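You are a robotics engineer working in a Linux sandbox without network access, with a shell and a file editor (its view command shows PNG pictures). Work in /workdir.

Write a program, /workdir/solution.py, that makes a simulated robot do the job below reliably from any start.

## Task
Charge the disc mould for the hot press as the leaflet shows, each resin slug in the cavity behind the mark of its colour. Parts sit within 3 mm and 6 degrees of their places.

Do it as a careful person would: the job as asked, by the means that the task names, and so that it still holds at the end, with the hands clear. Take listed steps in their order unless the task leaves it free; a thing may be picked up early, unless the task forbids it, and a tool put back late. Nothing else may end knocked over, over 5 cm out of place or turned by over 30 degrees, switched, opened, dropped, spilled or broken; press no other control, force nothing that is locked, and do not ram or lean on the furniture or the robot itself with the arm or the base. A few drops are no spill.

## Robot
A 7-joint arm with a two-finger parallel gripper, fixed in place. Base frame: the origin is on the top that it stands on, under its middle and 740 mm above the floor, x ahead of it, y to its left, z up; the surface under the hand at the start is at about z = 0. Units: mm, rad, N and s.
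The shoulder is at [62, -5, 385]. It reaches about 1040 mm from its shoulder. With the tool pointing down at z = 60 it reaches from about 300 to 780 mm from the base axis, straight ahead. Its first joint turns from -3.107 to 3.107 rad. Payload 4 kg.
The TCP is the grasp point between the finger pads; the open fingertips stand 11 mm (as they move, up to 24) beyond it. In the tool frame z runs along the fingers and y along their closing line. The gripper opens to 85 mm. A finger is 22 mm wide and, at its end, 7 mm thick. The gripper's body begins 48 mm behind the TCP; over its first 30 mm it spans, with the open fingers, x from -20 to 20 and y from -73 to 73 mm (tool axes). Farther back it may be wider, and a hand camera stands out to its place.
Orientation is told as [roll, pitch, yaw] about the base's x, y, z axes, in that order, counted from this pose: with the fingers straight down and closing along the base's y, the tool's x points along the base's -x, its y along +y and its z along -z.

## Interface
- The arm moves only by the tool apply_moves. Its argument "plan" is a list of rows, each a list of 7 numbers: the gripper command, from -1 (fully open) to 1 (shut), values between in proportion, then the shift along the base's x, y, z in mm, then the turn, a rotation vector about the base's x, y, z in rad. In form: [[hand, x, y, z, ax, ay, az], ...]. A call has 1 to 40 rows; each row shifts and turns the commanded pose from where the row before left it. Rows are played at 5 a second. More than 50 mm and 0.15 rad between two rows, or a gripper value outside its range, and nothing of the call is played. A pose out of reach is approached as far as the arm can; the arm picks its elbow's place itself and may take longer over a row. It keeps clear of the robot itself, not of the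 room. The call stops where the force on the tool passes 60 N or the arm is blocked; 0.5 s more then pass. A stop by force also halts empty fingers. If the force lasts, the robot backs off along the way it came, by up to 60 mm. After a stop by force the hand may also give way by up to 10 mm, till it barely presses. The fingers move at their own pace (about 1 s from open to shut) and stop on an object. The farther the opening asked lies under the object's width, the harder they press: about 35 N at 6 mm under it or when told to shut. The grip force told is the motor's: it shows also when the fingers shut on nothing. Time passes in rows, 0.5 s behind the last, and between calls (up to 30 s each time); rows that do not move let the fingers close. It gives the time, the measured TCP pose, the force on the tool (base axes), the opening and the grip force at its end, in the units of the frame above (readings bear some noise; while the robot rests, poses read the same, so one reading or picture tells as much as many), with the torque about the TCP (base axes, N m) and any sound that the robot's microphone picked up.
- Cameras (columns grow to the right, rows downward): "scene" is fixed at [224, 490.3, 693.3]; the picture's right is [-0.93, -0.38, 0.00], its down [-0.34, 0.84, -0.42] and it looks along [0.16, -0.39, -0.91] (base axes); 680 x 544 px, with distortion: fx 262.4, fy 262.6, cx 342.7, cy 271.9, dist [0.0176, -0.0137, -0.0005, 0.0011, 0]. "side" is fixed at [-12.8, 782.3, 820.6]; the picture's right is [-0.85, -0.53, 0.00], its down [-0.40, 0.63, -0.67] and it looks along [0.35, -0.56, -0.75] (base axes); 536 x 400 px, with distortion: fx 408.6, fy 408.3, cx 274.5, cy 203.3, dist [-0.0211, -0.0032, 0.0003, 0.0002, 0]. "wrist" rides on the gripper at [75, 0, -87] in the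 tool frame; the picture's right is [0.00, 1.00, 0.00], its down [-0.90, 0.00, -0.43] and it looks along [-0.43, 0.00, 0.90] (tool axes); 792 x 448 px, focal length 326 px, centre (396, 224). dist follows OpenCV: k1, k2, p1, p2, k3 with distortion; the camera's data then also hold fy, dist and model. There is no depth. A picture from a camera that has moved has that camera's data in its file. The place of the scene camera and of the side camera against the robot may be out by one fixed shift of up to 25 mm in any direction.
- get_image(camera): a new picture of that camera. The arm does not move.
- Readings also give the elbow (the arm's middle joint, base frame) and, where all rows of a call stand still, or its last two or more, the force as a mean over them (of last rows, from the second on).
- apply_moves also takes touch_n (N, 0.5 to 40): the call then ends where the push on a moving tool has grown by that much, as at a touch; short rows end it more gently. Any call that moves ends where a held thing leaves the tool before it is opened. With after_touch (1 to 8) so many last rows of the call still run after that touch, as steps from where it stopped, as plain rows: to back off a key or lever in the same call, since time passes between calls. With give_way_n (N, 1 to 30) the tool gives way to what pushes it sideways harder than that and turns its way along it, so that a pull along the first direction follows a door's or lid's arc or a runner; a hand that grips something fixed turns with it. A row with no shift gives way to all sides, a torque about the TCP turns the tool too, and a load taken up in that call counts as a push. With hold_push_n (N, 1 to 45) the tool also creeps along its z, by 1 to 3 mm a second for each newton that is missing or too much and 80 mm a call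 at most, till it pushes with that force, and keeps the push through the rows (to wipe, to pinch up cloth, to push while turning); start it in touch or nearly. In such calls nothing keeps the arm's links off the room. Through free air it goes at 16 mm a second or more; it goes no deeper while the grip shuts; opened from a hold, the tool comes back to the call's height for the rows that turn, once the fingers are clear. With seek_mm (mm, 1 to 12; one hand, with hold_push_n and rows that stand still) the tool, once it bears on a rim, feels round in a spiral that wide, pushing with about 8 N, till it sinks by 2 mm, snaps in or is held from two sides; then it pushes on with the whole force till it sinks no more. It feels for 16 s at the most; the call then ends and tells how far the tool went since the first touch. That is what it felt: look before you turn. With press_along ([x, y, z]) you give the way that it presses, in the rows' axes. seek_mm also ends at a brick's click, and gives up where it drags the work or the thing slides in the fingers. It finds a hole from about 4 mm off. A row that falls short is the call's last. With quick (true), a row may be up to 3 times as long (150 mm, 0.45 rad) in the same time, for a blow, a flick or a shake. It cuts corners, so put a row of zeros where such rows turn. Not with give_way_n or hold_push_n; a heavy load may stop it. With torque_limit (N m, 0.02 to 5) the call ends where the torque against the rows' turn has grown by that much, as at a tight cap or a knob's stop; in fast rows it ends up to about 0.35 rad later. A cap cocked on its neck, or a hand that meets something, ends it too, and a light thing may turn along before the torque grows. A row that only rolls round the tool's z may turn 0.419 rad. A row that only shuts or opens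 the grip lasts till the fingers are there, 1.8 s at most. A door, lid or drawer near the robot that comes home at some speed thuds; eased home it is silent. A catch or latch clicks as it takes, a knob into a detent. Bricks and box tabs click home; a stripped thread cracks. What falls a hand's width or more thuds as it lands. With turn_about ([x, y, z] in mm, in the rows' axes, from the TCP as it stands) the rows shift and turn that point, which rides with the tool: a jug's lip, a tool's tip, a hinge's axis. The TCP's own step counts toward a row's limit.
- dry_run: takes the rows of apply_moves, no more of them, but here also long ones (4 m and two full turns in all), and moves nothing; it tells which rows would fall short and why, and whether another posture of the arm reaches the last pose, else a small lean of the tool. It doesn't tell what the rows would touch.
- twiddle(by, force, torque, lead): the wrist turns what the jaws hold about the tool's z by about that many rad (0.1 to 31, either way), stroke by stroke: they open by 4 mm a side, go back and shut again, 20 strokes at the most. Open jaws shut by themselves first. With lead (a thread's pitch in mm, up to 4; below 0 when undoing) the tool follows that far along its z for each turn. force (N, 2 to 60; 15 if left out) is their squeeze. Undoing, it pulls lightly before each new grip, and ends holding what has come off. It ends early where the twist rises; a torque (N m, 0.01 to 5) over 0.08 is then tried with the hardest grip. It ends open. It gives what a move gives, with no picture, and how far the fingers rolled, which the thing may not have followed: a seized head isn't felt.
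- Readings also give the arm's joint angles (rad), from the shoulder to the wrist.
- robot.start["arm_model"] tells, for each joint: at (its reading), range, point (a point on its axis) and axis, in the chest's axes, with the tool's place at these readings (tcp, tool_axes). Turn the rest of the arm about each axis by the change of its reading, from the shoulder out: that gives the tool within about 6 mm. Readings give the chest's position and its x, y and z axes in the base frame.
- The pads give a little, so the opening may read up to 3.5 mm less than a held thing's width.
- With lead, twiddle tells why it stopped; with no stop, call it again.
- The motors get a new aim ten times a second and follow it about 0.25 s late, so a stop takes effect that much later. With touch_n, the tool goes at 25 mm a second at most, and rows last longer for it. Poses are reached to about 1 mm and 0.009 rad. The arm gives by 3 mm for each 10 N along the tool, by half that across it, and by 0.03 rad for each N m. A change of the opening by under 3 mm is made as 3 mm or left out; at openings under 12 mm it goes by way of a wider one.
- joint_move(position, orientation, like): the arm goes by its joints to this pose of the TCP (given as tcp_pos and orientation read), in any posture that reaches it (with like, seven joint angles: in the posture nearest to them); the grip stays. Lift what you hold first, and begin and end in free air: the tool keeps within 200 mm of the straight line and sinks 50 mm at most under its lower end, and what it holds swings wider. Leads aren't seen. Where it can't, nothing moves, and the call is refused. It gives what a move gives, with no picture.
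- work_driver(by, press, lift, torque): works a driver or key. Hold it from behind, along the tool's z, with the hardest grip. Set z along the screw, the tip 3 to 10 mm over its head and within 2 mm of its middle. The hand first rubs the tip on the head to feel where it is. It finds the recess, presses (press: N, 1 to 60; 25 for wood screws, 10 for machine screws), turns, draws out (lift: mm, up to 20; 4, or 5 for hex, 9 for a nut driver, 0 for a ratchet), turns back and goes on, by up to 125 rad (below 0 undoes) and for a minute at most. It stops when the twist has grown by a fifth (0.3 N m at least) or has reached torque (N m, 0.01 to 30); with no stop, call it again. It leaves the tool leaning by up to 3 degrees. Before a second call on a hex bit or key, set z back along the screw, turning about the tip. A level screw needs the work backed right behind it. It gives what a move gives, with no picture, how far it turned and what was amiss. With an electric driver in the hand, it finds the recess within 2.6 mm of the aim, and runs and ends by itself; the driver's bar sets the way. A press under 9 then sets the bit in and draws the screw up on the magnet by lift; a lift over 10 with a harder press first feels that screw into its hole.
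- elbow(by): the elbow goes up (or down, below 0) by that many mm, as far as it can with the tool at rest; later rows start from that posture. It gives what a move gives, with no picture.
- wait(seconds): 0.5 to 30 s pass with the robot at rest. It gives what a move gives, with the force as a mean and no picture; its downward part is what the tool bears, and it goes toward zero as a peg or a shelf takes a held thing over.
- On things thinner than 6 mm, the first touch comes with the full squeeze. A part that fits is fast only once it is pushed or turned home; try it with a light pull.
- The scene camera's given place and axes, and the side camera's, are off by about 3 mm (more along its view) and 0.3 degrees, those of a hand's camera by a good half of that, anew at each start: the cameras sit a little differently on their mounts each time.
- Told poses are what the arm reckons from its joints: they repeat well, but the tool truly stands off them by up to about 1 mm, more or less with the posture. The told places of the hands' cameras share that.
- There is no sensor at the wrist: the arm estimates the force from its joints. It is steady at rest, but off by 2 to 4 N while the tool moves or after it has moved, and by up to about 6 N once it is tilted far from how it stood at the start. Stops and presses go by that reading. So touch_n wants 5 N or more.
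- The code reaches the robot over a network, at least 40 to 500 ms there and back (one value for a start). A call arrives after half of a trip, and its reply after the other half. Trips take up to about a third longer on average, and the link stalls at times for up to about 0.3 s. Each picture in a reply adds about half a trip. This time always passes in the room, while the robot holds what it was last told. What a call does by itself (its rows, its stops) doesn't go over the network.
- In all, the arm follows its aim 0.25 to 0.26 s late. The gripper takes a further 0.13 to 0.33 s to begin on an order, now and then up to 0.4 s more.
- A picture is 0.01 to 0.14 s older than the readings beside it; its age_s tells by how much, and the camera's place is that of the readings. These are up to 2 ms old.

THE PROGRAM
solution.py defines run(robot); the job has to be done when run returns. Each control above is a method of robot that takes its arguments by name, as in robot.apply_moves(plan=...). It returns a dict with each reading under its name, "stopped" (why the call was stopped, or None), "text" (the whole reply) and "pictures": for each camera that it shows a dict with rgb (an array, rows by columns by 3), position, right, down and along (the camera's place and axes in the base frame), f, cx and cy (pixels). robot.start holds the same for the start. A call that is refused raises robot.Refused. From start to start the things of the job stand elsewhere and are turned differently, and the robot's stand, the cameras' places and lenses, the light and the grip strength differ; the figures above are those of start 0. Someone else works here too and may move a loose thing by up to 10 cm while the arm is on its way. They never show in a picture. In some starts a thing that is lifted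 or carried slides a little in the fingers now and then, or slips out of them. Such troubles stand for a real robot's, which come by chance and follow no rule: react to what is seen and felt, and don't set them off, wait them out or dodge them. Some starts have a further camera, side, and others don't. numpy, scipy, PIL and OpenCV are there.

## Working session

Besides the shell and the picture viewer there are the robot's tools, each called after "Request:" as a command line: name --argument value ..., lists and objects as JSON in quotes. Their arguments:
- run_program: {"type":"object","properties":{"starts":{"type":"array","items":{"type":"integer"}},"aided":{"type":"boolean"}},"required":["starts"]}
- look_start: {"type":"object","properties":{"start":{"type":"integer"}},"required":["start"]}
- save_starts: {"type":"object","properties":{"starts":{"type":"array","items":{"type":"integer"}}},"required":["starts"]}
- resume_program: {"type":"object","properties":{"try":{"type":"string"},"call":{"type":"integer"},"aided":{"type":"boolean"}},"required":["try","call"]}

Start 0 reads:
clock: 0.0
tcp_pos: [568.4, -40.9, 309.8]
orientation: [0.0, -0.002, 0.0]
ft_force: [0.0, 0.0, 0.0]
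torque: [0.0, 0.0, 0.0]
grip_width: 85.2
grip_force: 0.1
joint angles: [0.405, 0.654, 0.852, 1.443, -0.501, 1.269, -2.649]
elbow: [302.1, 95.1, 716.2]
chest position: [0.0, -0.1, 384.7]
chest axes: [[1.0, 0.0, 0.0], [0.0, 1.0, 0.0], [0.0, 0.0, 1.0]]
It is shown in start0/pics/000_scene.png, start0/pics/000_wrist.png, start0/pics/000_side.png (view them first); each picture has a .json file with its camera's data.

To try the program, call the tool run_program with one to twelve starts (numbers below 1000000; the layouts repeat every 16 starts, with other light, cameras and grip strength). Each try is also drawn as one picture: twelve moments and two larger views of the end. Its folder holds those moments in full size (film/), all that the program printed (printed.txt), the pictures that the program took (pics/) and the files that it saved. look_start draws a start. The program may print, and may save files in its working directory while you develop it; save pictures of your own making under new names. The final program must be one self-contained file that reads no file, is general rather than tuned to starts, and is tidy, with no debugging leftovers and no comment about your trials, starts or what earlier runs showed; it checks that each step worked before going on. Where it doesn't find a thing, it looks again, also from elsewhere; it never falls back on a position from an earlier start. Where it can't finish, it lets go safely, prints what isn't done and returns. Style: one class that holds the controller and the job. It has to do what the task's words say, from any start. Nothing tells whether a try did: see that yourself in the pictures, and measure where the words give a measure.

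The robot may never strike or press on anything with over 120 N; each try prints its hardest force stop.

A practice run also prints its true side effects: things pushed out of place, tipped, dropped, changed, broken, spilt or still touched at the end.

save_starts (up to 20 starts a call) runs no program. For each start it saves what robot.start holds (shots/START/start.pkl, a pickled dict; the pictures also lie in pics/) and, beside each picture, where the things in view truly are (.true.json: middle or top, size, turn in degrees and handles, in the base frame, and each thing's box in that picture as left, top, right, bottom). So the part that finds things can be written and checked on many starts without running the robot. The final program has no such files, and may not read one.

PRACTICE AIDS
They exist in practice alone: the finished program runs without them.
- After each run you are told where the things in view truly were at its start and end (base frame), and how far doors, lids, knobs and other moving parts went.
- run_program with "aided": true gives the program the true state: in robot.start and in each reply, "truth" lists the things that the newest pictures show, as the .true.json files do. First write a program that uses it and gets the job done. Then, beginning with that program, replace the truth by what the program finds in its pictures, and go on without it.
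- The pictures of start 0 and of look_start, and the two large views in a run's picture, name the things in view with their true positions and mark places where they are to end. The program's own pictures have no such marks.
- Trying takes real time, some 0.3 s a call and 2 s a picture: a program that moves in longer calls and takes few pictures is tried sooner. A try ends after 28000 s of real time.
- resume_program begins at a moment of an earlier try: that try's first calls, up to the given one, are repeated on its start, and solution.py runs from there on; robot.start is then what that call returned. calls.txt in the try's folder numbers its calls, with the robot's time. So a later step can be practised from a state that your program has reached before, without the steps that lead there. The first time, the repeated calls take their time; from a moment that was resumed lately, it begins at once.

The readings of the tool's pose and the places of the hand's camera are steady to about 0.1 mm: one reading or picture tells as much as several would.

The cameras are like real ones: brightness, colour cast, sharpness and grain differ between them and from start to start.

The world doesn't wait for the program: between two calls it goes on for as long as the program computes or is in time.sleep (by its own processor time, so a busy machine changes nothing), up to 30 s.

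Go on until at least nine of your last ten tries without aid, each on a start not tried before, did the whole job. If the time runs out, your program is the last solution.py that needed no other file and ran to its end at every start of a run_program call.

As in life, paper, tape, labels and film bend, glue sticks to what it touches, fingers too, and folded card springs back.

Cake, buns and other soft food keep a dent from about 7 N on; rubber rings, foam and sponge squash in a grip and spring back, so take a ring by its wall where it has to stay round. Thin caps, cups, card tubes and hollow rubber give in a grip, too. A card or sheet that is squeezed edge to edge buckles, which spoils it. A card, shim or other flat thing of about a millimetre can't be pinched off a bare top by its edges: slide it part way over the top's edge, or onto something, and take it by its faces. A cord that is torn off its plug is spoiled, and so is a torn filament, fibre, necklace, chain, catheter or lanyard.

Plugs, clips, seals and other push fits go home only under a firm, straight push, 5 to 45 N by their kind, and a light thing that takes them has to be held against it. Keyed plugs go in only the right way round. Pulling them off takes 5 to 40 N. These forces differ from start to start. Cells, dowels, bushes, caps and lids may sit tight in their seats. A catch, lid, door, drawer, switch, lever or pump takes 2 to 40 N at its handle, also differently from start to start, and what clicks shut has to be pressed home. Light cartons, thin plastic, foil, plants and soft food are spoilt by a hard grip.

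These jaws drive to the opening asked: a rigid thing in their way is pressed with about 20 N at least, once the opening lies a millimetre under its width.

```bash
cd /workdir; ls -laR . | head -50; cat start0/pics/*.json; nproc; free -g; python3 -c "import cv2, numpy, scipy; print(cv2.__version__, numpy.__version__, scipy.__version__)"
```

```text
.:
total 16
drwxr-xr-x  4 agent agent 4096 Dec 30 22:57 .
drwxr-xr-x 22 root  root  4096 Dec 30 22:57 ..
drwxr-xr-x  2 agent agent 4096 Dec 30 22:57 pics
drwxr-xr-x  3 agent agent 4096 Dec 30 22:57 start0

./pics:
total 8
drwxr-xr-x 2 agent agent 4096 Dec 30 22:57 .
drwxr-xr-x 4 agent agent 4096 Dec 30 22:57 ..

./start0:
total 12
drwxr-xr-x 3 agent agent 4096 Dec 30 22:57 .
drwxr-xr-x 4 agent agent 4096 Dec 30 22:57 ..
drwxr-xr-x 2 agent agent 4096 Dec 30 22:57 pics

./start0/pics:
total 1320
drwxr-xr-x 2 agent agent   4096 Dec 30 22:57 .
drwxr-xr-x 3 agent agent   4096 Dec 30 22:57 ..
-rw-r--r-- 1 agent agent    275 Jan  1  1970 000_scene.json
-rw-r--r-- 1 agent agent 508133 Jan  1  1970 000_scene.png
-rw-r--r-- 1 agent agent    275 Jan  1  1970 000_side.json
-rw-r--r-- 1 agent agent 347667 Jan  1  1970 000_side.png
-rw-r--r-- 1 agent agent    190 Jan  1  1970 000_wrist.json
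-rw-r--r-- 1 agent agent 466985 Jan  1  1970 000_wrist.png
{"position": [224.0, 490.3, 693.3], "right": [-0.9257, -0.3783, 0.0], "down": [-0.3435, 0.8403, -0.4194], "along": [0.1587, -0.3882, -0.9078], "f": 262.4, "cx": 342.7, "cy": 271.9, "fy": 262.6, "dist": [0.0176, -0.0137, -0.0005, 0.0011, 0], "model": "radial", "age_s": 0.128}{"position": [-12.8, 782.3, 820.6], "right": [-0.8471, -0.5315, 0.0], "down": [-0.3963, 0.6316, -0.6663], "along": [0.3541, -0.5644, -0.7457], "f": 408.6, "cx": 274.5, "cy": 203.3, "fy": 408.3, "dist": [-0.0211, -0.0032, 0.0003, 0.0002, 0], "model": "radial", "age_s": 0.124}{"position": [493.5, -40.5, 397.1], "right": [-0.0005, 1.0, -0.0004], "down": [0.9029, 0.0007, 0.43], "along": [0.43, -0.0002, -0.9029], "f": 325.5, "cx": 396.0, "cy": 224.0, "age_s": 0.116}2
               total        used        free      shared  buff/cache   available
Mem:               3           0           3           0           0           3
Swap:              0           0           0
4.12.0 2.3.5 1.16.1
```

View /workdir/start0/pics/000_scene.png

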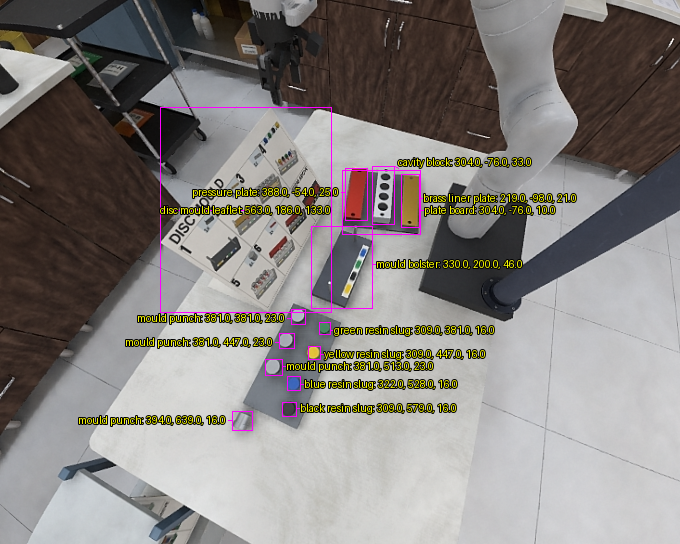

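View /workdir/start0/pics/000_wrist.png

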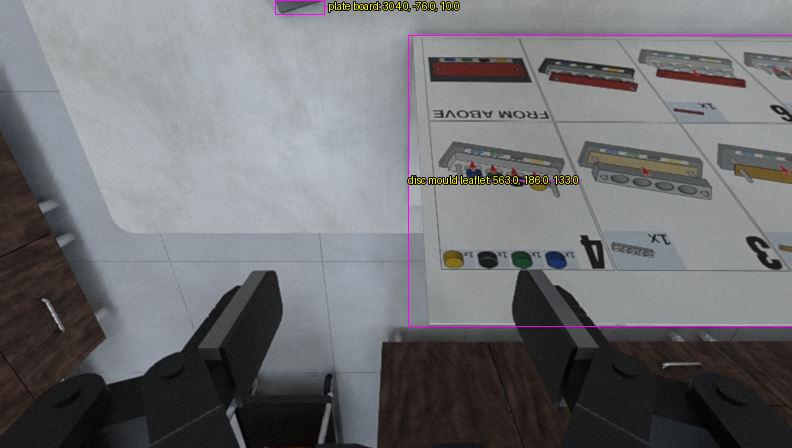

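View /workdir/start0/pics/000_side.png

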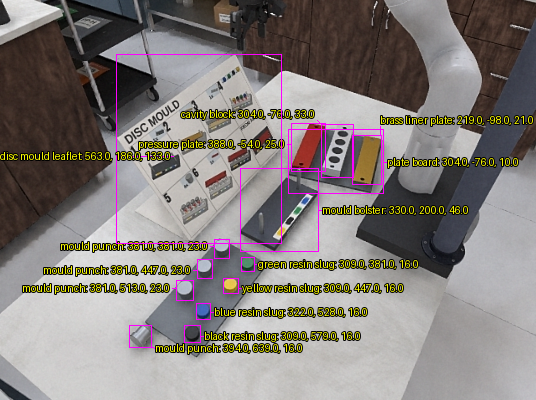

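Request:
save_starts --starts '[0,1,2,3,4,5,6,7,8,9,10,11,12,13,14,15]'

```text
shots/0: start.pkl, pics/000_scene.true.json, pics/000_wrist.true.json, pics/000_side.true.json
shots/1: start.pkl, pics/000_scene.true.json, pics/000_wrist.true.json, pics/000_side.true.json
shots/2: start.pkl, pics/000_scene.true.json, pics/000_wrist.true.json, pics/000_side.true.json
shots/3: start.pkl, pics/000_scene.true.json, pics/000_wrist.true.json, pics/000_side.true.json
shots/4: start.pkl, pics/000_scene.true.json, pics/000_wrist.true.json, pics/000_side.true.json
shots/5: start.pkl, pics/000_scene.true.json, pics/000_wrist.true.json, pics/000_side.true.json
shots/6: start.pkl, pics/000_scene.true.json, pics/000_wrist.true.json, pics/000_side.true.json
shots/7: start.pkl, pics/000_scene.true.json, pics/000_wrist.true.json, pics/000_side.true.json
shots/8: start.pkl, pics/000_scene.true.json, pics/000_wrist.true.json, pics/000_side.true.json
shots/9: start.pkl, pics/000_scene.true.json, pics/000_wrist.true.json, pics/000_side.true.json
shots/10: start.pkl, pics/000_scene.true.json, pics/000_wrist.true.json, pics/000_side.true.json
shots/11: start.pkl, pics/000_scene.true.json, pics/000_wrist.true.json, pics/000_side.true.json
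shots/12: start.pkl, pics/000_scene.true.json, pics/000_wrist.true.json, pics/000_side.true.json
shots/13: start.pkl, pics/000_scene.true.json, pics/000_wrist.true.json, pics/000_side.true.json
shots/14: start.pkl, pics/000_scene.true.json, pics/000_wrist.true.json, pics/000_side.true.json
shots/15: start.pkl, pics/000_scene.true.json, pics/000_wrist.true.json, pics/000_side.true.json
```

```bash
cd /workdir; ls -R shots | head -40; cat shots/0/pics/*scene*.true.json
```

```text
shots:
0
1
10
11
12
13
14
15
2
3
4
5
6
7
8
9

shots/0:
pics
start.pkl

shots/0/pics:
000_scene.json
000_scene.png
000_scene.true.json
000_side.json
000_side.png
000_side.true.json
000_wrist.json
000_wrist.png
000_wrist.true.json

shots/1:
pics
start.pkl

shots/1/pics:
000_scene.json
000_scene.png
{"time_s": 0.0, "things": [{"name": "mould bolster", "centre": [330.0, 200.0, 46.0], "size": [220.0, 100.0, 92.0], "yaw": -90.0, "tilt": 0, "foot_top_z": [0.0, 92.0], "box": [311, 226, 372, 308]}, {"name": "brass liner plate", "centre": [219.0, -98.0, 21.0], "size": [202.0, 50.0, 2.0], "yaw": -76.0, "tilt": 0, "foot_top_z": [20.0, 22.0], "box": [401, 174, 419, 227]}, {"name": "cavity block", "centre": [304.0, -76.0, 33.0], "size": [202.0, 50.0, 26.0], "yaw": -76.0, "tilt": 0, "foot_top_z": [20.0, 46.0], "box": [372, 166, 394, 224]}, {"name": "pressure plate", "centre": [388.0, -54.0, 25.0], "size": [202.0, 50.0, 10.0], "yaw": -76.0, "tilt": 0, "foot_top_z": [20.0, 30.0], "box": [345, 168, 367, 220]}, {"name": "yellow resin slug", "centre": [309.0, 447.0, 16.0], "size": [29.0, 29.0, 16.0], "yaw": -90.0, "tilt": 0, "foot_top_z": [8.0, 24.0], "box": [308, 346, 320, 359]}, {"name": "mould punch", "centre": [394.0, 639.0, 16.0], "size": [34.0, 34.0, 30.0], "yaw": -27.0, "tilt": 83, "foot_top_z": [-6.0, 38.0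], "box": [232, 411, 252, 430]}, {"name": "black resin slug", "centre": [309.0, 579.0, 16.0], "size": [29.0, 29.0, 16.0], "yaw": -90.0, "tilt": 0, "foot_top_z": [8.0, 24.0], "box": [282, 402, 296, 416]}, {"name": "mould punch", "centre": [381.0, 513.0, 23.0], "size": [34.0, 34.0, 30.0], "yaw": -90.0, "tilt": 0, "foot_top_z": [8.0, 38.0], "box": [265, 359, 282, 375]}, {"name": "green resin slug", "centre": [309.0, 381.0, 16.0], "size": [29.0, 29.0, 16.0], "yaw": -90.0, "tilt": 0, "foot_top_z": [8.0, 24.0], "box": [319, 322, 330, 334]}, {"name": "mould punch", "centre": [381.0, 447.0, 23.0], "size": [34.0, 34.0, 30.0], "yaw": -90.0, "tilt": 0, "foot_top_z": [8.0, 38.0], "box": [279, 333, 294, 348]}, {"name": "blue resin slug", "centre": [322.0, 528.0, 16.0], "size": [29.0, 29.0, 16.0], "yaw": 129.0, "tilt": 0, "foot_top_z": [8.0, 24.0], "box": [287, 376, 300, 390]}, {"name": "mould punch", "centre": [381.0, 381.0, 23.0], "size": [34.0, 34.0, 30.0], "yaw": -90.0, "tilt": 0, "foot_top_z": [8.0, 38.0], "box": [291, 309, 305, 324]}, {"name": "disc mould leaflet", "centre": [563.0, 186.0, 133.0], "size": [420.0, 193.0, 265.0], "yaw": -90.0, "tilt": 0, "foot_top_z": [0.0, 265.0], "box": [160, 107, 331, 312]}, {"name": "plate board", "centre": [304.0, -76.0, 10.0], "size": [230.0, 235.0, 20.0], "yaw": -76.0, "tilt": 0, "foot_top_z": [0.0, 20.0], "box": [342, 170, 420, 234]}]}
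```

```bash
cd /workdir; cat > /tmp/l.py <<'E'
import json,pickle,glob
import numpy as np
for s in range(16):
    d=pickle.load(open(f'shots/{s}/start.pkl','rb'))
    print('==',s,d['tcp_pos'],d['orientation'],{k:(v['rgb'].shape,np.round(v['position']).tolist(),v['f']) for k,v in d['pictures'].items()})
    th={}
    for f in sorted(glob.glob(f'shots/{s}/pics/*.true.json')):
        t=json.load(open(f))['things']
        if len(t)>len(th): th=t
    for t in th:
        print('   ',t['name'],t['centre'],t['size'],t['yaw'],t['tilt'],t['foot_top_z'], {k:v for k,v in t.items() if k not in('name','centre','size','yaw','tilt','foot_top_z','box')} or '')
E
python3 /tmp/l.py | head -130; python3 -c "
import pickle
d=pickle.load(open('/workdir/shots/0/start.pkl','rb'))
for k,v in d.items():
    if k!='pictures': print(k,':',v)
print({k:v for k,v in d['pictures']['wrist'].items() if k!='rgb'})
"
```

```text
== 0 [568.4, -40.9, 309.8] [0.0, -0.002, 0.0] {'scene': ((544, 680, 3), [224.0, 490.0, 693.0], 262.4), 'wrist': ((448, 792, 3), [494.0, -40.0, 397.0], 325.5), 'side': ((400, 536, 3), [-13.0, 782.0, 821.0], 408.6)}
    mould bolster [330.0, 200.0, 46.0] [220.0, 100.0, 92.0] -90.0 0 [0.0, 92.0] 
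    brass liner plate [219.0, -98.0, 21.0] [202.0, 50.0, 2.0] -76.0 0 [20.0, 22.0] 
    cavity block [304.0, -76.0, 33.0] [202.0, 50.0, 26.0] -76.0 0 [20.0, 46.0] 
    pressure plate [388.0, -54.0, 25.0] [202.0, 50.0, 10.0] -76.0 0 [20.0, 30.0] 
    yellow resin slug [309.0, 447.0, 16.0] [29.0, 29.0, 16.0] -90.0 0 [8.0, 24.0] 
    mould punch [394.0, 639.0, 16.0] [34.0, 34.0, 30.0] -27.0 83 [-6.0, 38.0] 
    black resin slug [309.0, 579.0, 16.0] [29.0, 29.0, 16.0] -90.0 0 [8.0, 24.0] 
    mould punch [381.0, 513.0, 23.0] [34.0, 34.0, 30.0] -90.0 0 [8.0, 38.0] 
    green resin slug [309.0, 381.0, 16.0] [29.0, 29.0, 16.0] -90.0 0 [8.0, 24.0] 
    mould punch [381.0, 447.0, 23.0] [34.0, 34.0, 30.0] -90.0 0 [8.0, 38.0] 
    blue resin slug [322.0, 528.0, 16.0] [29.0, 29.0, 16.0] 129.0 0 [8.0, 24.0] 
    mould punch [381.0, 381.0, 23.0] [34.0, 34.0, 30.0] -90.0 0 [8.0, 38.0] 
    disc mould leaflet [563.0, 186.0, 133.0] [420.0, 193.0, 265.0] -90.0 0 [0.0, 265.0] 
    plate board [304.0, -76.0, 10.0] [230.0, 235.0, 20.0] -76.0 0 [0.0, 20.0] 
== 1 [521.5, 72.4, 366.6] [0.0, 0.0, 0.0] {'scene': ((544, 680, 3), [230.0, 492.0, 694.0], 277.8), 'wrist': ((448, 792, 3), [446.0, 72.0, 454.0], 325.5), 'side': ((400, 536, 3), [-164.0, 669.0, 850.0], 380.8)}
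    mould bolster [280.0, 200.0, 46.0] [220.0, 100.0, 92.0] -90.0 0 [0.0, 92.0] 
    brass liner plate [185.0, -68.0, 21.0] [202.0, 50.0, 2.0] -98.0 0 [20.0, 22.0] 
    cavity block [271.0, -80.0, 33.0] [202.0, 50.0, 26.0] -98.0 0 [20.0, 46.0] 
    pressure plate [357.0, -92.0, 25.0] [202.0, 50.0, 10.0] -98.0 0 [20.0, 30.0] 
    yellow resin slug [259.0, 447.0, 16.0] [29.0, 29.0, 16.0] -90.0 0 [8.0, 24.0] 
    mould punch [359.0, 629.0, 16.0] [34.0, 34.0, 30.0] -4.0 83 [-9.0, 41.0] 
    black resin slug [267.0, 609.0, 16.0] [29.0, 29.0, 16.0] -112.0 0 [8.0, 24.0] 
    mould punch [331.0, 513.0, 23.0] [34.0, 34.0, 30.0] -90.0 0 [8.0, 38.0] 
    green resin slug [259.0, 381.0, 16.0] [29.0, 29.0, 16.0] -90.0 0 [8.0, 24.0] 
    mould punch [331.0, 447.0, 23.0] [34.0, 34.0, 30.0] -90.0 0 [8.0, 38.0] 
    blue resin slug [259.0, 513.0, 16.0] [29.0, 29.0, 16.0] -90.0 0 [8.0, 24.0] 
    mould punch [480.0, 501.0, 15.0] [34.0, 34.0, 30.0] 23.0 0 [0.0, 30.0] 
    disc mould leaflet [530.0, 231.0, 133.0] [420.0, 193.0, 265.0] -91.0 0 [0.0, 265.0] 
== 2 [212.7, 359.7, 351.6] [0.0, 0.0, 0.0] {'scene': ((544, 680, 3), [394.0, 642.0, 693.0], 310.8), 'wrist': ((448, 792, 3), [138.0, 360.0, 439.0], 325.5), 'side': ((400, 536, 3), [2.0, 966.0, 738.0], 529.4)}
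    mould bolster [330.0, 200.0, 46.0] [220.0, 100.0, 92.0] -90.0 0 [0.0, 92.0] 
    brass liner plate [208.0, -93.0, 21.0] [202.0, 50.0, 2.0] -84.0 0 [20.0, 22.0] 
    cavity block [295.0, -84.0, 33.0] [202.0, 50.0, 26.0] -84.0 0 [20.0, 46.0] 
    pressure plate [381.0, -75.0, 25.0] [202.0, 50.0, 10.0] -84.0 0 [20.0, 30.0] 
    yellow resin slug [309.0, 447.0, 16.0] [29.0, 29.0, 16.0] -90.0 0 [8.0, 24.0] 
    mould punch [371.0, 624.0, 19.0] [34.0, 34.0, 30.0] -84.0 20 [-2.0, 39.0] 
    black resin slug [309.0, 579.0, 16.0] [29.0, 29.0, 16.0] -90.0 0 [8.0, 24.0] 
    mould punch [381.0, 513.0, 23.0] [34.0, 34.0, 30.0] -90.0 0 [8.0, 38.0] 
    green resin slug [309.0, 381.0, 16.0] [29.0, 29.0, 16.0] -90.0 0 [8.0, 24.0] 
    mould punch [381.0, 447.0, 23.0] [34.0, 34.0, 30.0] -90.0 0 [8.0, 38.0] 
    blue resin slug [296.0, 511.0, 16.0] [29.0, 29.0, 16.0] -76.0 0 [8.0, 24.0] 
    mould punch [504.0, 675.0, 15.0] [34.0, 34.0, 30.0] 67.0 0 [0.0, 30.0] 
    charge board [345.0, 480.0, 4.0] [260.0, 140.0, 8.0] -90.0 0 [0.0, 8.0] 
== 3 [216.1, 405.8, 334.2] [0.0, 0.0, 0.0] {'scene': ((544, 680, 3), [398.0, 493.0, 532.0], 277.4), 'wrist': ((448, 792, 3), [141.0, 405.0, 422.0], 325.5), 'side': ((400, 536, 3), [-202.0, 1087.0, 1030.0], 529.4)}
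    mould bolster [330.0, 250.0, 46.0] [220.0, 100.0, 92.0] -90.0 0 [0.0, 92.0] 
    brass liner plate [228.0, -2.0, 21.0] [202.0, 50.0, 2.0] -90.0 0 [20.0, 22.0] 
    cavity block [315.0, -2.0, 33.0] [202.0, 50.0, 26.0] -90.0 0 [20.0, 46.0] 
    pressure plate [402.0, -2.0, 25.0] [202.0, 50.0, 10.0] -90.0 0 [20.0, 30.0] 
    yellow resin slug [309.0, 497.0, 16.0] [29.0, 29.0, 16.0] -90.0 0 [8.0, 24.0] 
    mould punch [410.0, 626.0, 23.0] [34.0, 34.0, 30.0] 44.0 0 [8.0, 38.0] 
    black resin slug [309.0, 629.0, 16.0] [29.0, 29.0, 16.0] -90.0 0 [8.0, 24.0] 
    mould punch [381.0, 563.0, 23.0] [34.0, 34.0, 30.0] -90.0 0 [8.0, 38.0] 
    green resin slug [309.0, 431.0, 16.0] [29.0, 29.0, 16.0] -90.0 0 [8.0, 24.0] 
    mould punch [381.0, 497.0, 23.0] [34.0, 34.0, 30.0] -90.0 0 [8.0, 38.0] 
    blue resin slug [324.0, 581.0, 16.0] [29.0, 29.0, 16.0] 60.0 0 [8.0, 24.0] 
    mould punch [234.0, 672.0, 15.0] [34.0, 34.0, 30.0] -50.0 0 [0.0, 30.0] 
    charge board [345.0, 530.0, 4.0] [260.0, 140.0, 8.0] -90.0 0 [0.0, 8.0] 
    disc mould leaflet [570.0, 280.0, 133.0] [420.0, 193.0, 265.0] -87.0 0 [0.0, 265.0] 
== 4 [98.7, 448.6, 292.4] [0.0, 0.0, 0.002] {'scene': ((544, 680, 3), [226.0, 637.0, 696.0], 300.3), 'wrist': ((448, 792, 3), [24.0, 448.0, 380.0], 325.5), 'side': ((400, 536, 3), [500.0, -490.0, 792.0], 391.4)}
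    mould bolster [330.0, 150.0, 46.0] [220.0, 100.0, 92.0] -90.0 0 [0.0, 92.0] 
    brass liner plate [215.0, -122.0, 21.0] [202.0, 50.0, 2.0] -93.0 0 [20.0, 22.0] 
    cavity block [302.0, -126.0, 33.0] [202.0, 50.0, 26.0] -93.0 0 [20.0, 46.0] 
    pressure plate [389.0, -130.0, 25.0] [202.0, 50.0, 10.0] -93.0 0 [20.0, 30.0] 
    yellow resin slug [309.0, 397.0, 16.0] [29.0, 29.0, 16.0] -90.0 0 [8.0, 24.0] 
    mould punch [311.0, 573.0, 19.0] [34.0, 34.0, 30.0] -155.0 21 [-3.0, 41.0] 
    black resin slug [316.0, 514.0, 16.0] [29.0, 29.0, 16.0] 25.0 0 [8.0, 24.0] 
    mould punch [381.0, 463.0, 23.0] [34.0, 34.0, 30.0] -90.0 0 [8.0, 38.0] 
    green resin slug [309.0, 331.0, 16.0] [29.0, 29.0, 16.0] -90.0 0 [8.0, 24.0] 
    mould punch [381.0, 397.0, 23.0] [34.0, 34.0, 30.0] -90.0 0 [8.0, 38.0] 
    blue resin slug [309.0, 463.0, 16.0] [29.0, 29.0, 16.0] -90.0 0 [8.0, 24.0] 
    mould punch [549.0, 570.0, 15.0] [34.0, 34.0, 30.0] -73.0 0 [0.0, 30.0] 
    charge board [345.0, 430.0, 4.0] [260.0, 140.0, 8.0] -90.0 0 [0.0, 8.0] 
== 5 [494.6, 225.7, 343.4] [0.0, 0.0, 0.0] {'scene': ((544, 680, 3), [230.0, 490.0, 536.0], 262.4), 'wrist': ((448, 792, 3), [419.0, 225.0, 431.0], 325.5), 'side': ((400, 536, 3), [-19.0, 651.0, 884.0], 383.6)}
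    mould bolster [330.0, 150.0, 46.0] [220.0, 100.0, 92.0] -90.0 0 [0.0, 92.0] 
    brass liner plate [231.0, -101.0, 21.0] [202.0, 50.0, 2.0] -100.0 0 [20.0, 22.0] 
    cavity block [317.0, -115.0, 33.0] [202.0, 50.0, 26.0] -100.0 0 [20.0, 46.0] 
    pressure plate [403.0, -130.0, 25.0] [202.0, 50.0, 10.0] -100.0 0 [20.0, 30.0] 
    yellow resin slug [309.0, 397.0, 16.0] [29.0, 29.0, 16.0] -90.0 0 [8.0, 24.0] 
    mould punch [426.0, 576.0, 16.0] [34.0, 34.0, 30.0] -49.0 83 [-9.0, 41.0] 
    black resin slug [318.0, 559.0, 16.0] [29.0, 29.0, 16.0] 145.0 0 [8.0, 24.0] 
    mould punch [381.0, 463.0, 23.0] [34.0, 34.0, 30.0] -90.0 0 [8.0, 38.0] 
    green resin slug [309.0, 331.0, 16.0] [29.0, 29.0, 16.0] -90.0 0 [8.0, 24.0] 
    mould punch [381.0, 397.0, 23.0] [34.0, 34.0, 30.0] -90.0 0 [8.0, 38.0] 
    blue resin slug [305.0, 446.0, 16.0] [29.0, 29.0, 16.0] -19.0 0 [8.0, 24.0] 
    mould punch [553.0, 447.0, 15.0] [34.0, 34.0, 30.0] -12.0 0 [0.0, 30.0] 
    disc mould leaflet [575.0, 139.0, 133.0] [420.0, 193.0, 265.0] -90.0 0 [0.0, 265.0] 
    charge board [345.0, 430.0, 4.0] [260.0, 140.0, 8.0] -90.0 0 [0.0, 8.0] 
== 6 [458.4, 291.9, 351.2] [0.002, 0.0, 0.002] {'scene': ((544, 680, 3), [220.0, 489.0, 694.0], 311.7), 'wrist': ((448, 792, 3), [383.0, 292.0, 438.0], 325.5), 'side': ((400, 536, 3), [-131.0, 661.0, 850.0], 401.8)}
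    mould bolster [280.0, 200.0, 46.0] [220.0, 100.0, 92.0] -90.0 0 [0.0, 92.0] 
    brass liner plate [192.0, -113.0, 21.0] [202.0, 50.0, 2.0] -82.0 0 [20.0, 22.0] 
    cavity block [278.0, -101.0, 33.0] [202.0, 50.0, 26.0] -82.0 0 [20.0, 46.0] 
    pressure plate [365.0, -89.0, 25.0] [202.0, 50.0, 10.0] -82.0 0 [20.0, 30.0] 
    yellow resin slug [259.0, 447.0, 16.0] [29.0, 29.0, 16.0] -90.0 0 [8.0, 24.0] 
    mould punch [331.0, 579.0, 23.0] [34.0, 34.0, 30.0] -90.0 0 [8.0, 38.0] 
    black resin slug [259.0, 579.0, 16.0] [29.0, 29.0, 16.0] -90.0 0 [8.0, 24.0] 
    mould punch [331.0, 513.0, 23.0] [34.0, 34.0, 30.0] -90.0 0 [8.0, 38.0] 
    green resin slug [259.0, 381.0, 16.0] [29.0, 29.0, 16.0] -90.0 0 [8.0, 24.0] 
    mould punch [331.0, 447.0, 23.0] [34.0, 34.0, 30.0] -90.0 0 [8.0, 38.0] 
    blue resin slug [259.0, 513.0, 16.0] [29.0, 29.0, 16.0] -90.0 0 [8.0, 24.0] 
    mould punch [169.0, 493.0, 15.0] [34.0, 34.0, 30.0] -152.0 0 [0.0, 30.0] 
    disc mould leaflet [525.0, 175.0, 133.0] [420.0, 193.0, 265.0] -91.0 0 [0.0, 265.0] 
    charge board [295.0, 480.0, 4.0] [260.0, 140.0, 8.0] -90.0 0 [0.0, 8.0] 
== 7 [45.5, 457.3, 357.4] [-0.002, 0.002, 0.0] {'scene': ((544, 680, 3), [211.0, 642.0, 534.0], 262.4), 'wrist': ((448, 792, 3), [-30.0, 457.0, 445.0], 325.5), 'side': ((400, 536, 3), [-534.0, 1058.0, 919.0], 529.4)}
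    mould bolster [280.0, 200.0, 46.0] [220.0, 100.0, 92.0] -90.0 0 [0.0, 92.0] 
    brass liner plate [188.0, -113.0, 21.0] [202.0, 50.0, 2.0] -98.0 0 [20.0, 22.0] 
    cavity block [275.0, -126.0, 33.0] [202.0, 50.0, 26.0] -98.0 0 [20.0, 46.0] 
    pressure plate [361.0, -138.0, 25.0] [202.0, 50.0, 10.0] -98.0 0 [20.0, 30.0] 
    yellow resin slug [259.0, 447.0, 16.0] [29.0, 29.0, 16.0] -90.0 0 [8.0, 24.0] 
    mould punch [361.0, 599.0, 23.0] [34.0, 34.0, 30.0] -114.0 0 [8.0, 38.0] 
    black resin slug [259.0, 579.0, 16.0] [29.0, 29.0, 16.0] -90.0 0 [8.0, 24.0] 
    mould punch [331.0, 513.0, 23.0] [34.0, 34.0, 30.0] -90.0 0 [8.0, 38.0] 
    green resin slug [259.0, 381.0, 16.0] [29.0, 29.0, 16.0] -90.0 0 [8.0, 24.0] 
    mould punch [331.0, 447.0, 23.0] [34.0, 34.0, 30.0] -90.0 0 [8.0, 38.0] 
    blue resin slug [259.0, 513.0, 16.0] [29.0, 29.0, 16.0] -90.0 0 [8.0, 24.0] 
    mould punch [289.0, 690.0, 15.0] [34.0, 34.0, 30.0] 147.0 0 [0.0, 30.0] 
    charge board [295.0, 480.0, 4.0] [260.0, 140.0, 8.0] -90.0 0 [0.0, 8.0] 
== 8 [542.7, -21.8, 329.6] [0.0, 0.0, 0.0] {'scene': ((544, 680, 3), [60.0, 489.0, 696.0], 302.6), 'wrist': ((448, 792, 3), [468.0, -22.0, 417.0], 325.5), 'side': ((400, 536, 3), [-231.0, 752.0, 749.0], 423.7)}
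    mould bolster [280.0, 200.0, 46.0] [220.0, 100.0, 92.0] -90.0 0 [0.0, 92.0] 
    brass liner plate [186.0, -70.0, 21.0] [202.0, 50.0, 2.0] -96.0 0 [20.0, 22.0] 
    cavity block [272.0, -79.0, 33.0] [202.0, 50.0, 26.0] -96.0 0 [20.0, 46.0] 
    pressure plate [359.0, -88.0, 25.0] [202.0, 50.0, 10.0] -96.0 0 [20.0, 30.0] 
    yellow resin slug [259.0, 447.0, 16.0] [29.0, 29.0, 16.0] -90.0 0 [8.0, 24.0] 
    mould punch [354.0, 630.0, 15.0] [34.0, 34.0, 30.0] 36.0 0 [0.0, 30.0] 
    black resin slug [260.0, 630.0, 8.0] [29.0, 29.0, 16.0] 151.0 0 [0.0, 16.0] 
    mould punch [331.0, 513.0, 23.0] [34.0, 34.0, 30.0] -90.0 0 [8.0, 38.0] 
    green resin slug [259.0, 381.0, 16.0] [29.0, 29.0, 16.0] -90.0 0 [8.0, 24.0] 
    mould punch [331.0, 447.0, 23.0] [34.0, 34.0, 30.0] -90.0 0 [8.0, 38.0] 
    blue resin slug [249.0, 505.0, 16.0] [29.0, 29.0, 16.0] -123.0 0 [8.0, 24.0] 
    mould punch [511.0, 512.0, 15.0] [34.0, 34.0, 30.0] 19.0 0 [0.0, 30.0] 
    disc mould leaflet [526.0, 165.0, 133.0] [420.0, 193.0, 265.0] -91.0 0 [0.0, 265.0] 
stopped : None
text : clock: 0.0
tcp_pos: [568.4, -40.9, 309.8]
orientation: [0.0, -0.002, 0.0]
ft_force: [0.0, 0.0, 0.0]
torque: [0.0, 0.0, 0.0]
grip_width: 85.2
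grip_force: 0.1
joint angles: [0.405, 0.654, 0.852, 1.443, -0.501, 1.269, -2.649]
elbow: [302.1, 95.1, 716.2]
chest position: [0.0, -0.1, 384.7]
chest axes: [[1.0, 0.0, 0.0], [0.0, 1.0, 0.0], [0.0, 0.0, 1.0]]
clock : 0.0
tcp_pos : [568.4, -40.9, 309.8]
orientation : [0.0, -0.002, 0.0]
ft_force : [0.0, 0.0, 0.0]
torque : [0.0, 0.0, 0.0]
grip_width : 85.2
grip_force : 0.1
joint angles : [0.405, 0.654, 0.852, 1.443, -0.501, 1.269, -2.649]
elbow : [302.1, 95.1, 716.2]
chest position : [0.0, -0.1, 384.7]
chest axes : [[1.0, 0.0, 0.0], [0.0, 1.0, 0.0], [0.0, 0.0, 1.0]]
arm_model : {'at': [0.40492, 0.65415, 0.8512, 1.44391, -0.50021, 1.26798, -2.64976], 'range': [[-3.05433, 3.05433], [-2.19911, 2.19911], [-3.05433, 3.05433], [0.03491, 2.53073], [-3.05433, 3.05433], [-2.04204, 2.04204], [-3.05433, 3.05433]], 'point': [[60.0, 0.0, -128.3], [62.1, -4.9, 0.0], [182.3, 39.6, 167.0], [301.8, 95.4, 331.0], [479.0, 6.8, 266.1], [568.3, -40.9, 234.6], [568.5, -40.7, 67.2]], 'axis': [[0.0, 0.0, 1.0], [-0.3939, 0.9192, 0.0], [-0.5593, -0.2397, -0.7936], [0.289, 0.8409, -0.4576], [-0.8415, 0.451, 0.2973], [0.4725, 0.8813, 0.0003], [-0.001, 0.0001, 1.0]], 'slides': [False, False, False, False, False, False, False], 'tcp': [568.6, -40.8, -74.9], 'tool_axes': [[-1.0, 0.0004, -0.001], [0.0004, 1.0, -0.0001], [0.001, -0.0001, -1.0]]}
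{'position': array([493.5, -40.5, 397.1]), 'right': array([-5.e-04,  1.e+00, -4.e-04]), 'down': array([9.029e-01, 7.000e-04, 4.300e-01]), 'along': array([ 4.300e-01, -2.000e-04, -9.029e-01]), 'f': 325.5, 'cx': 396.0, 'cy': 224.0, 'age_s': 0.116}
```

```bash
cd /workdir; python3 -c "
from PIL import Image
for k in range(2):
    W=Image.new('RGB',(4*500,2*400))
    for i in range(8):
        im=Image.open(f'shots/{k*8+i}/pics/000_scene.png'); im.thumbnail((500,400)); W.paste(im,((i%4)*500,(i//4)*400))
    W.save(f'/tmp/m{k}.png')
"
```

```text
(no output)
```

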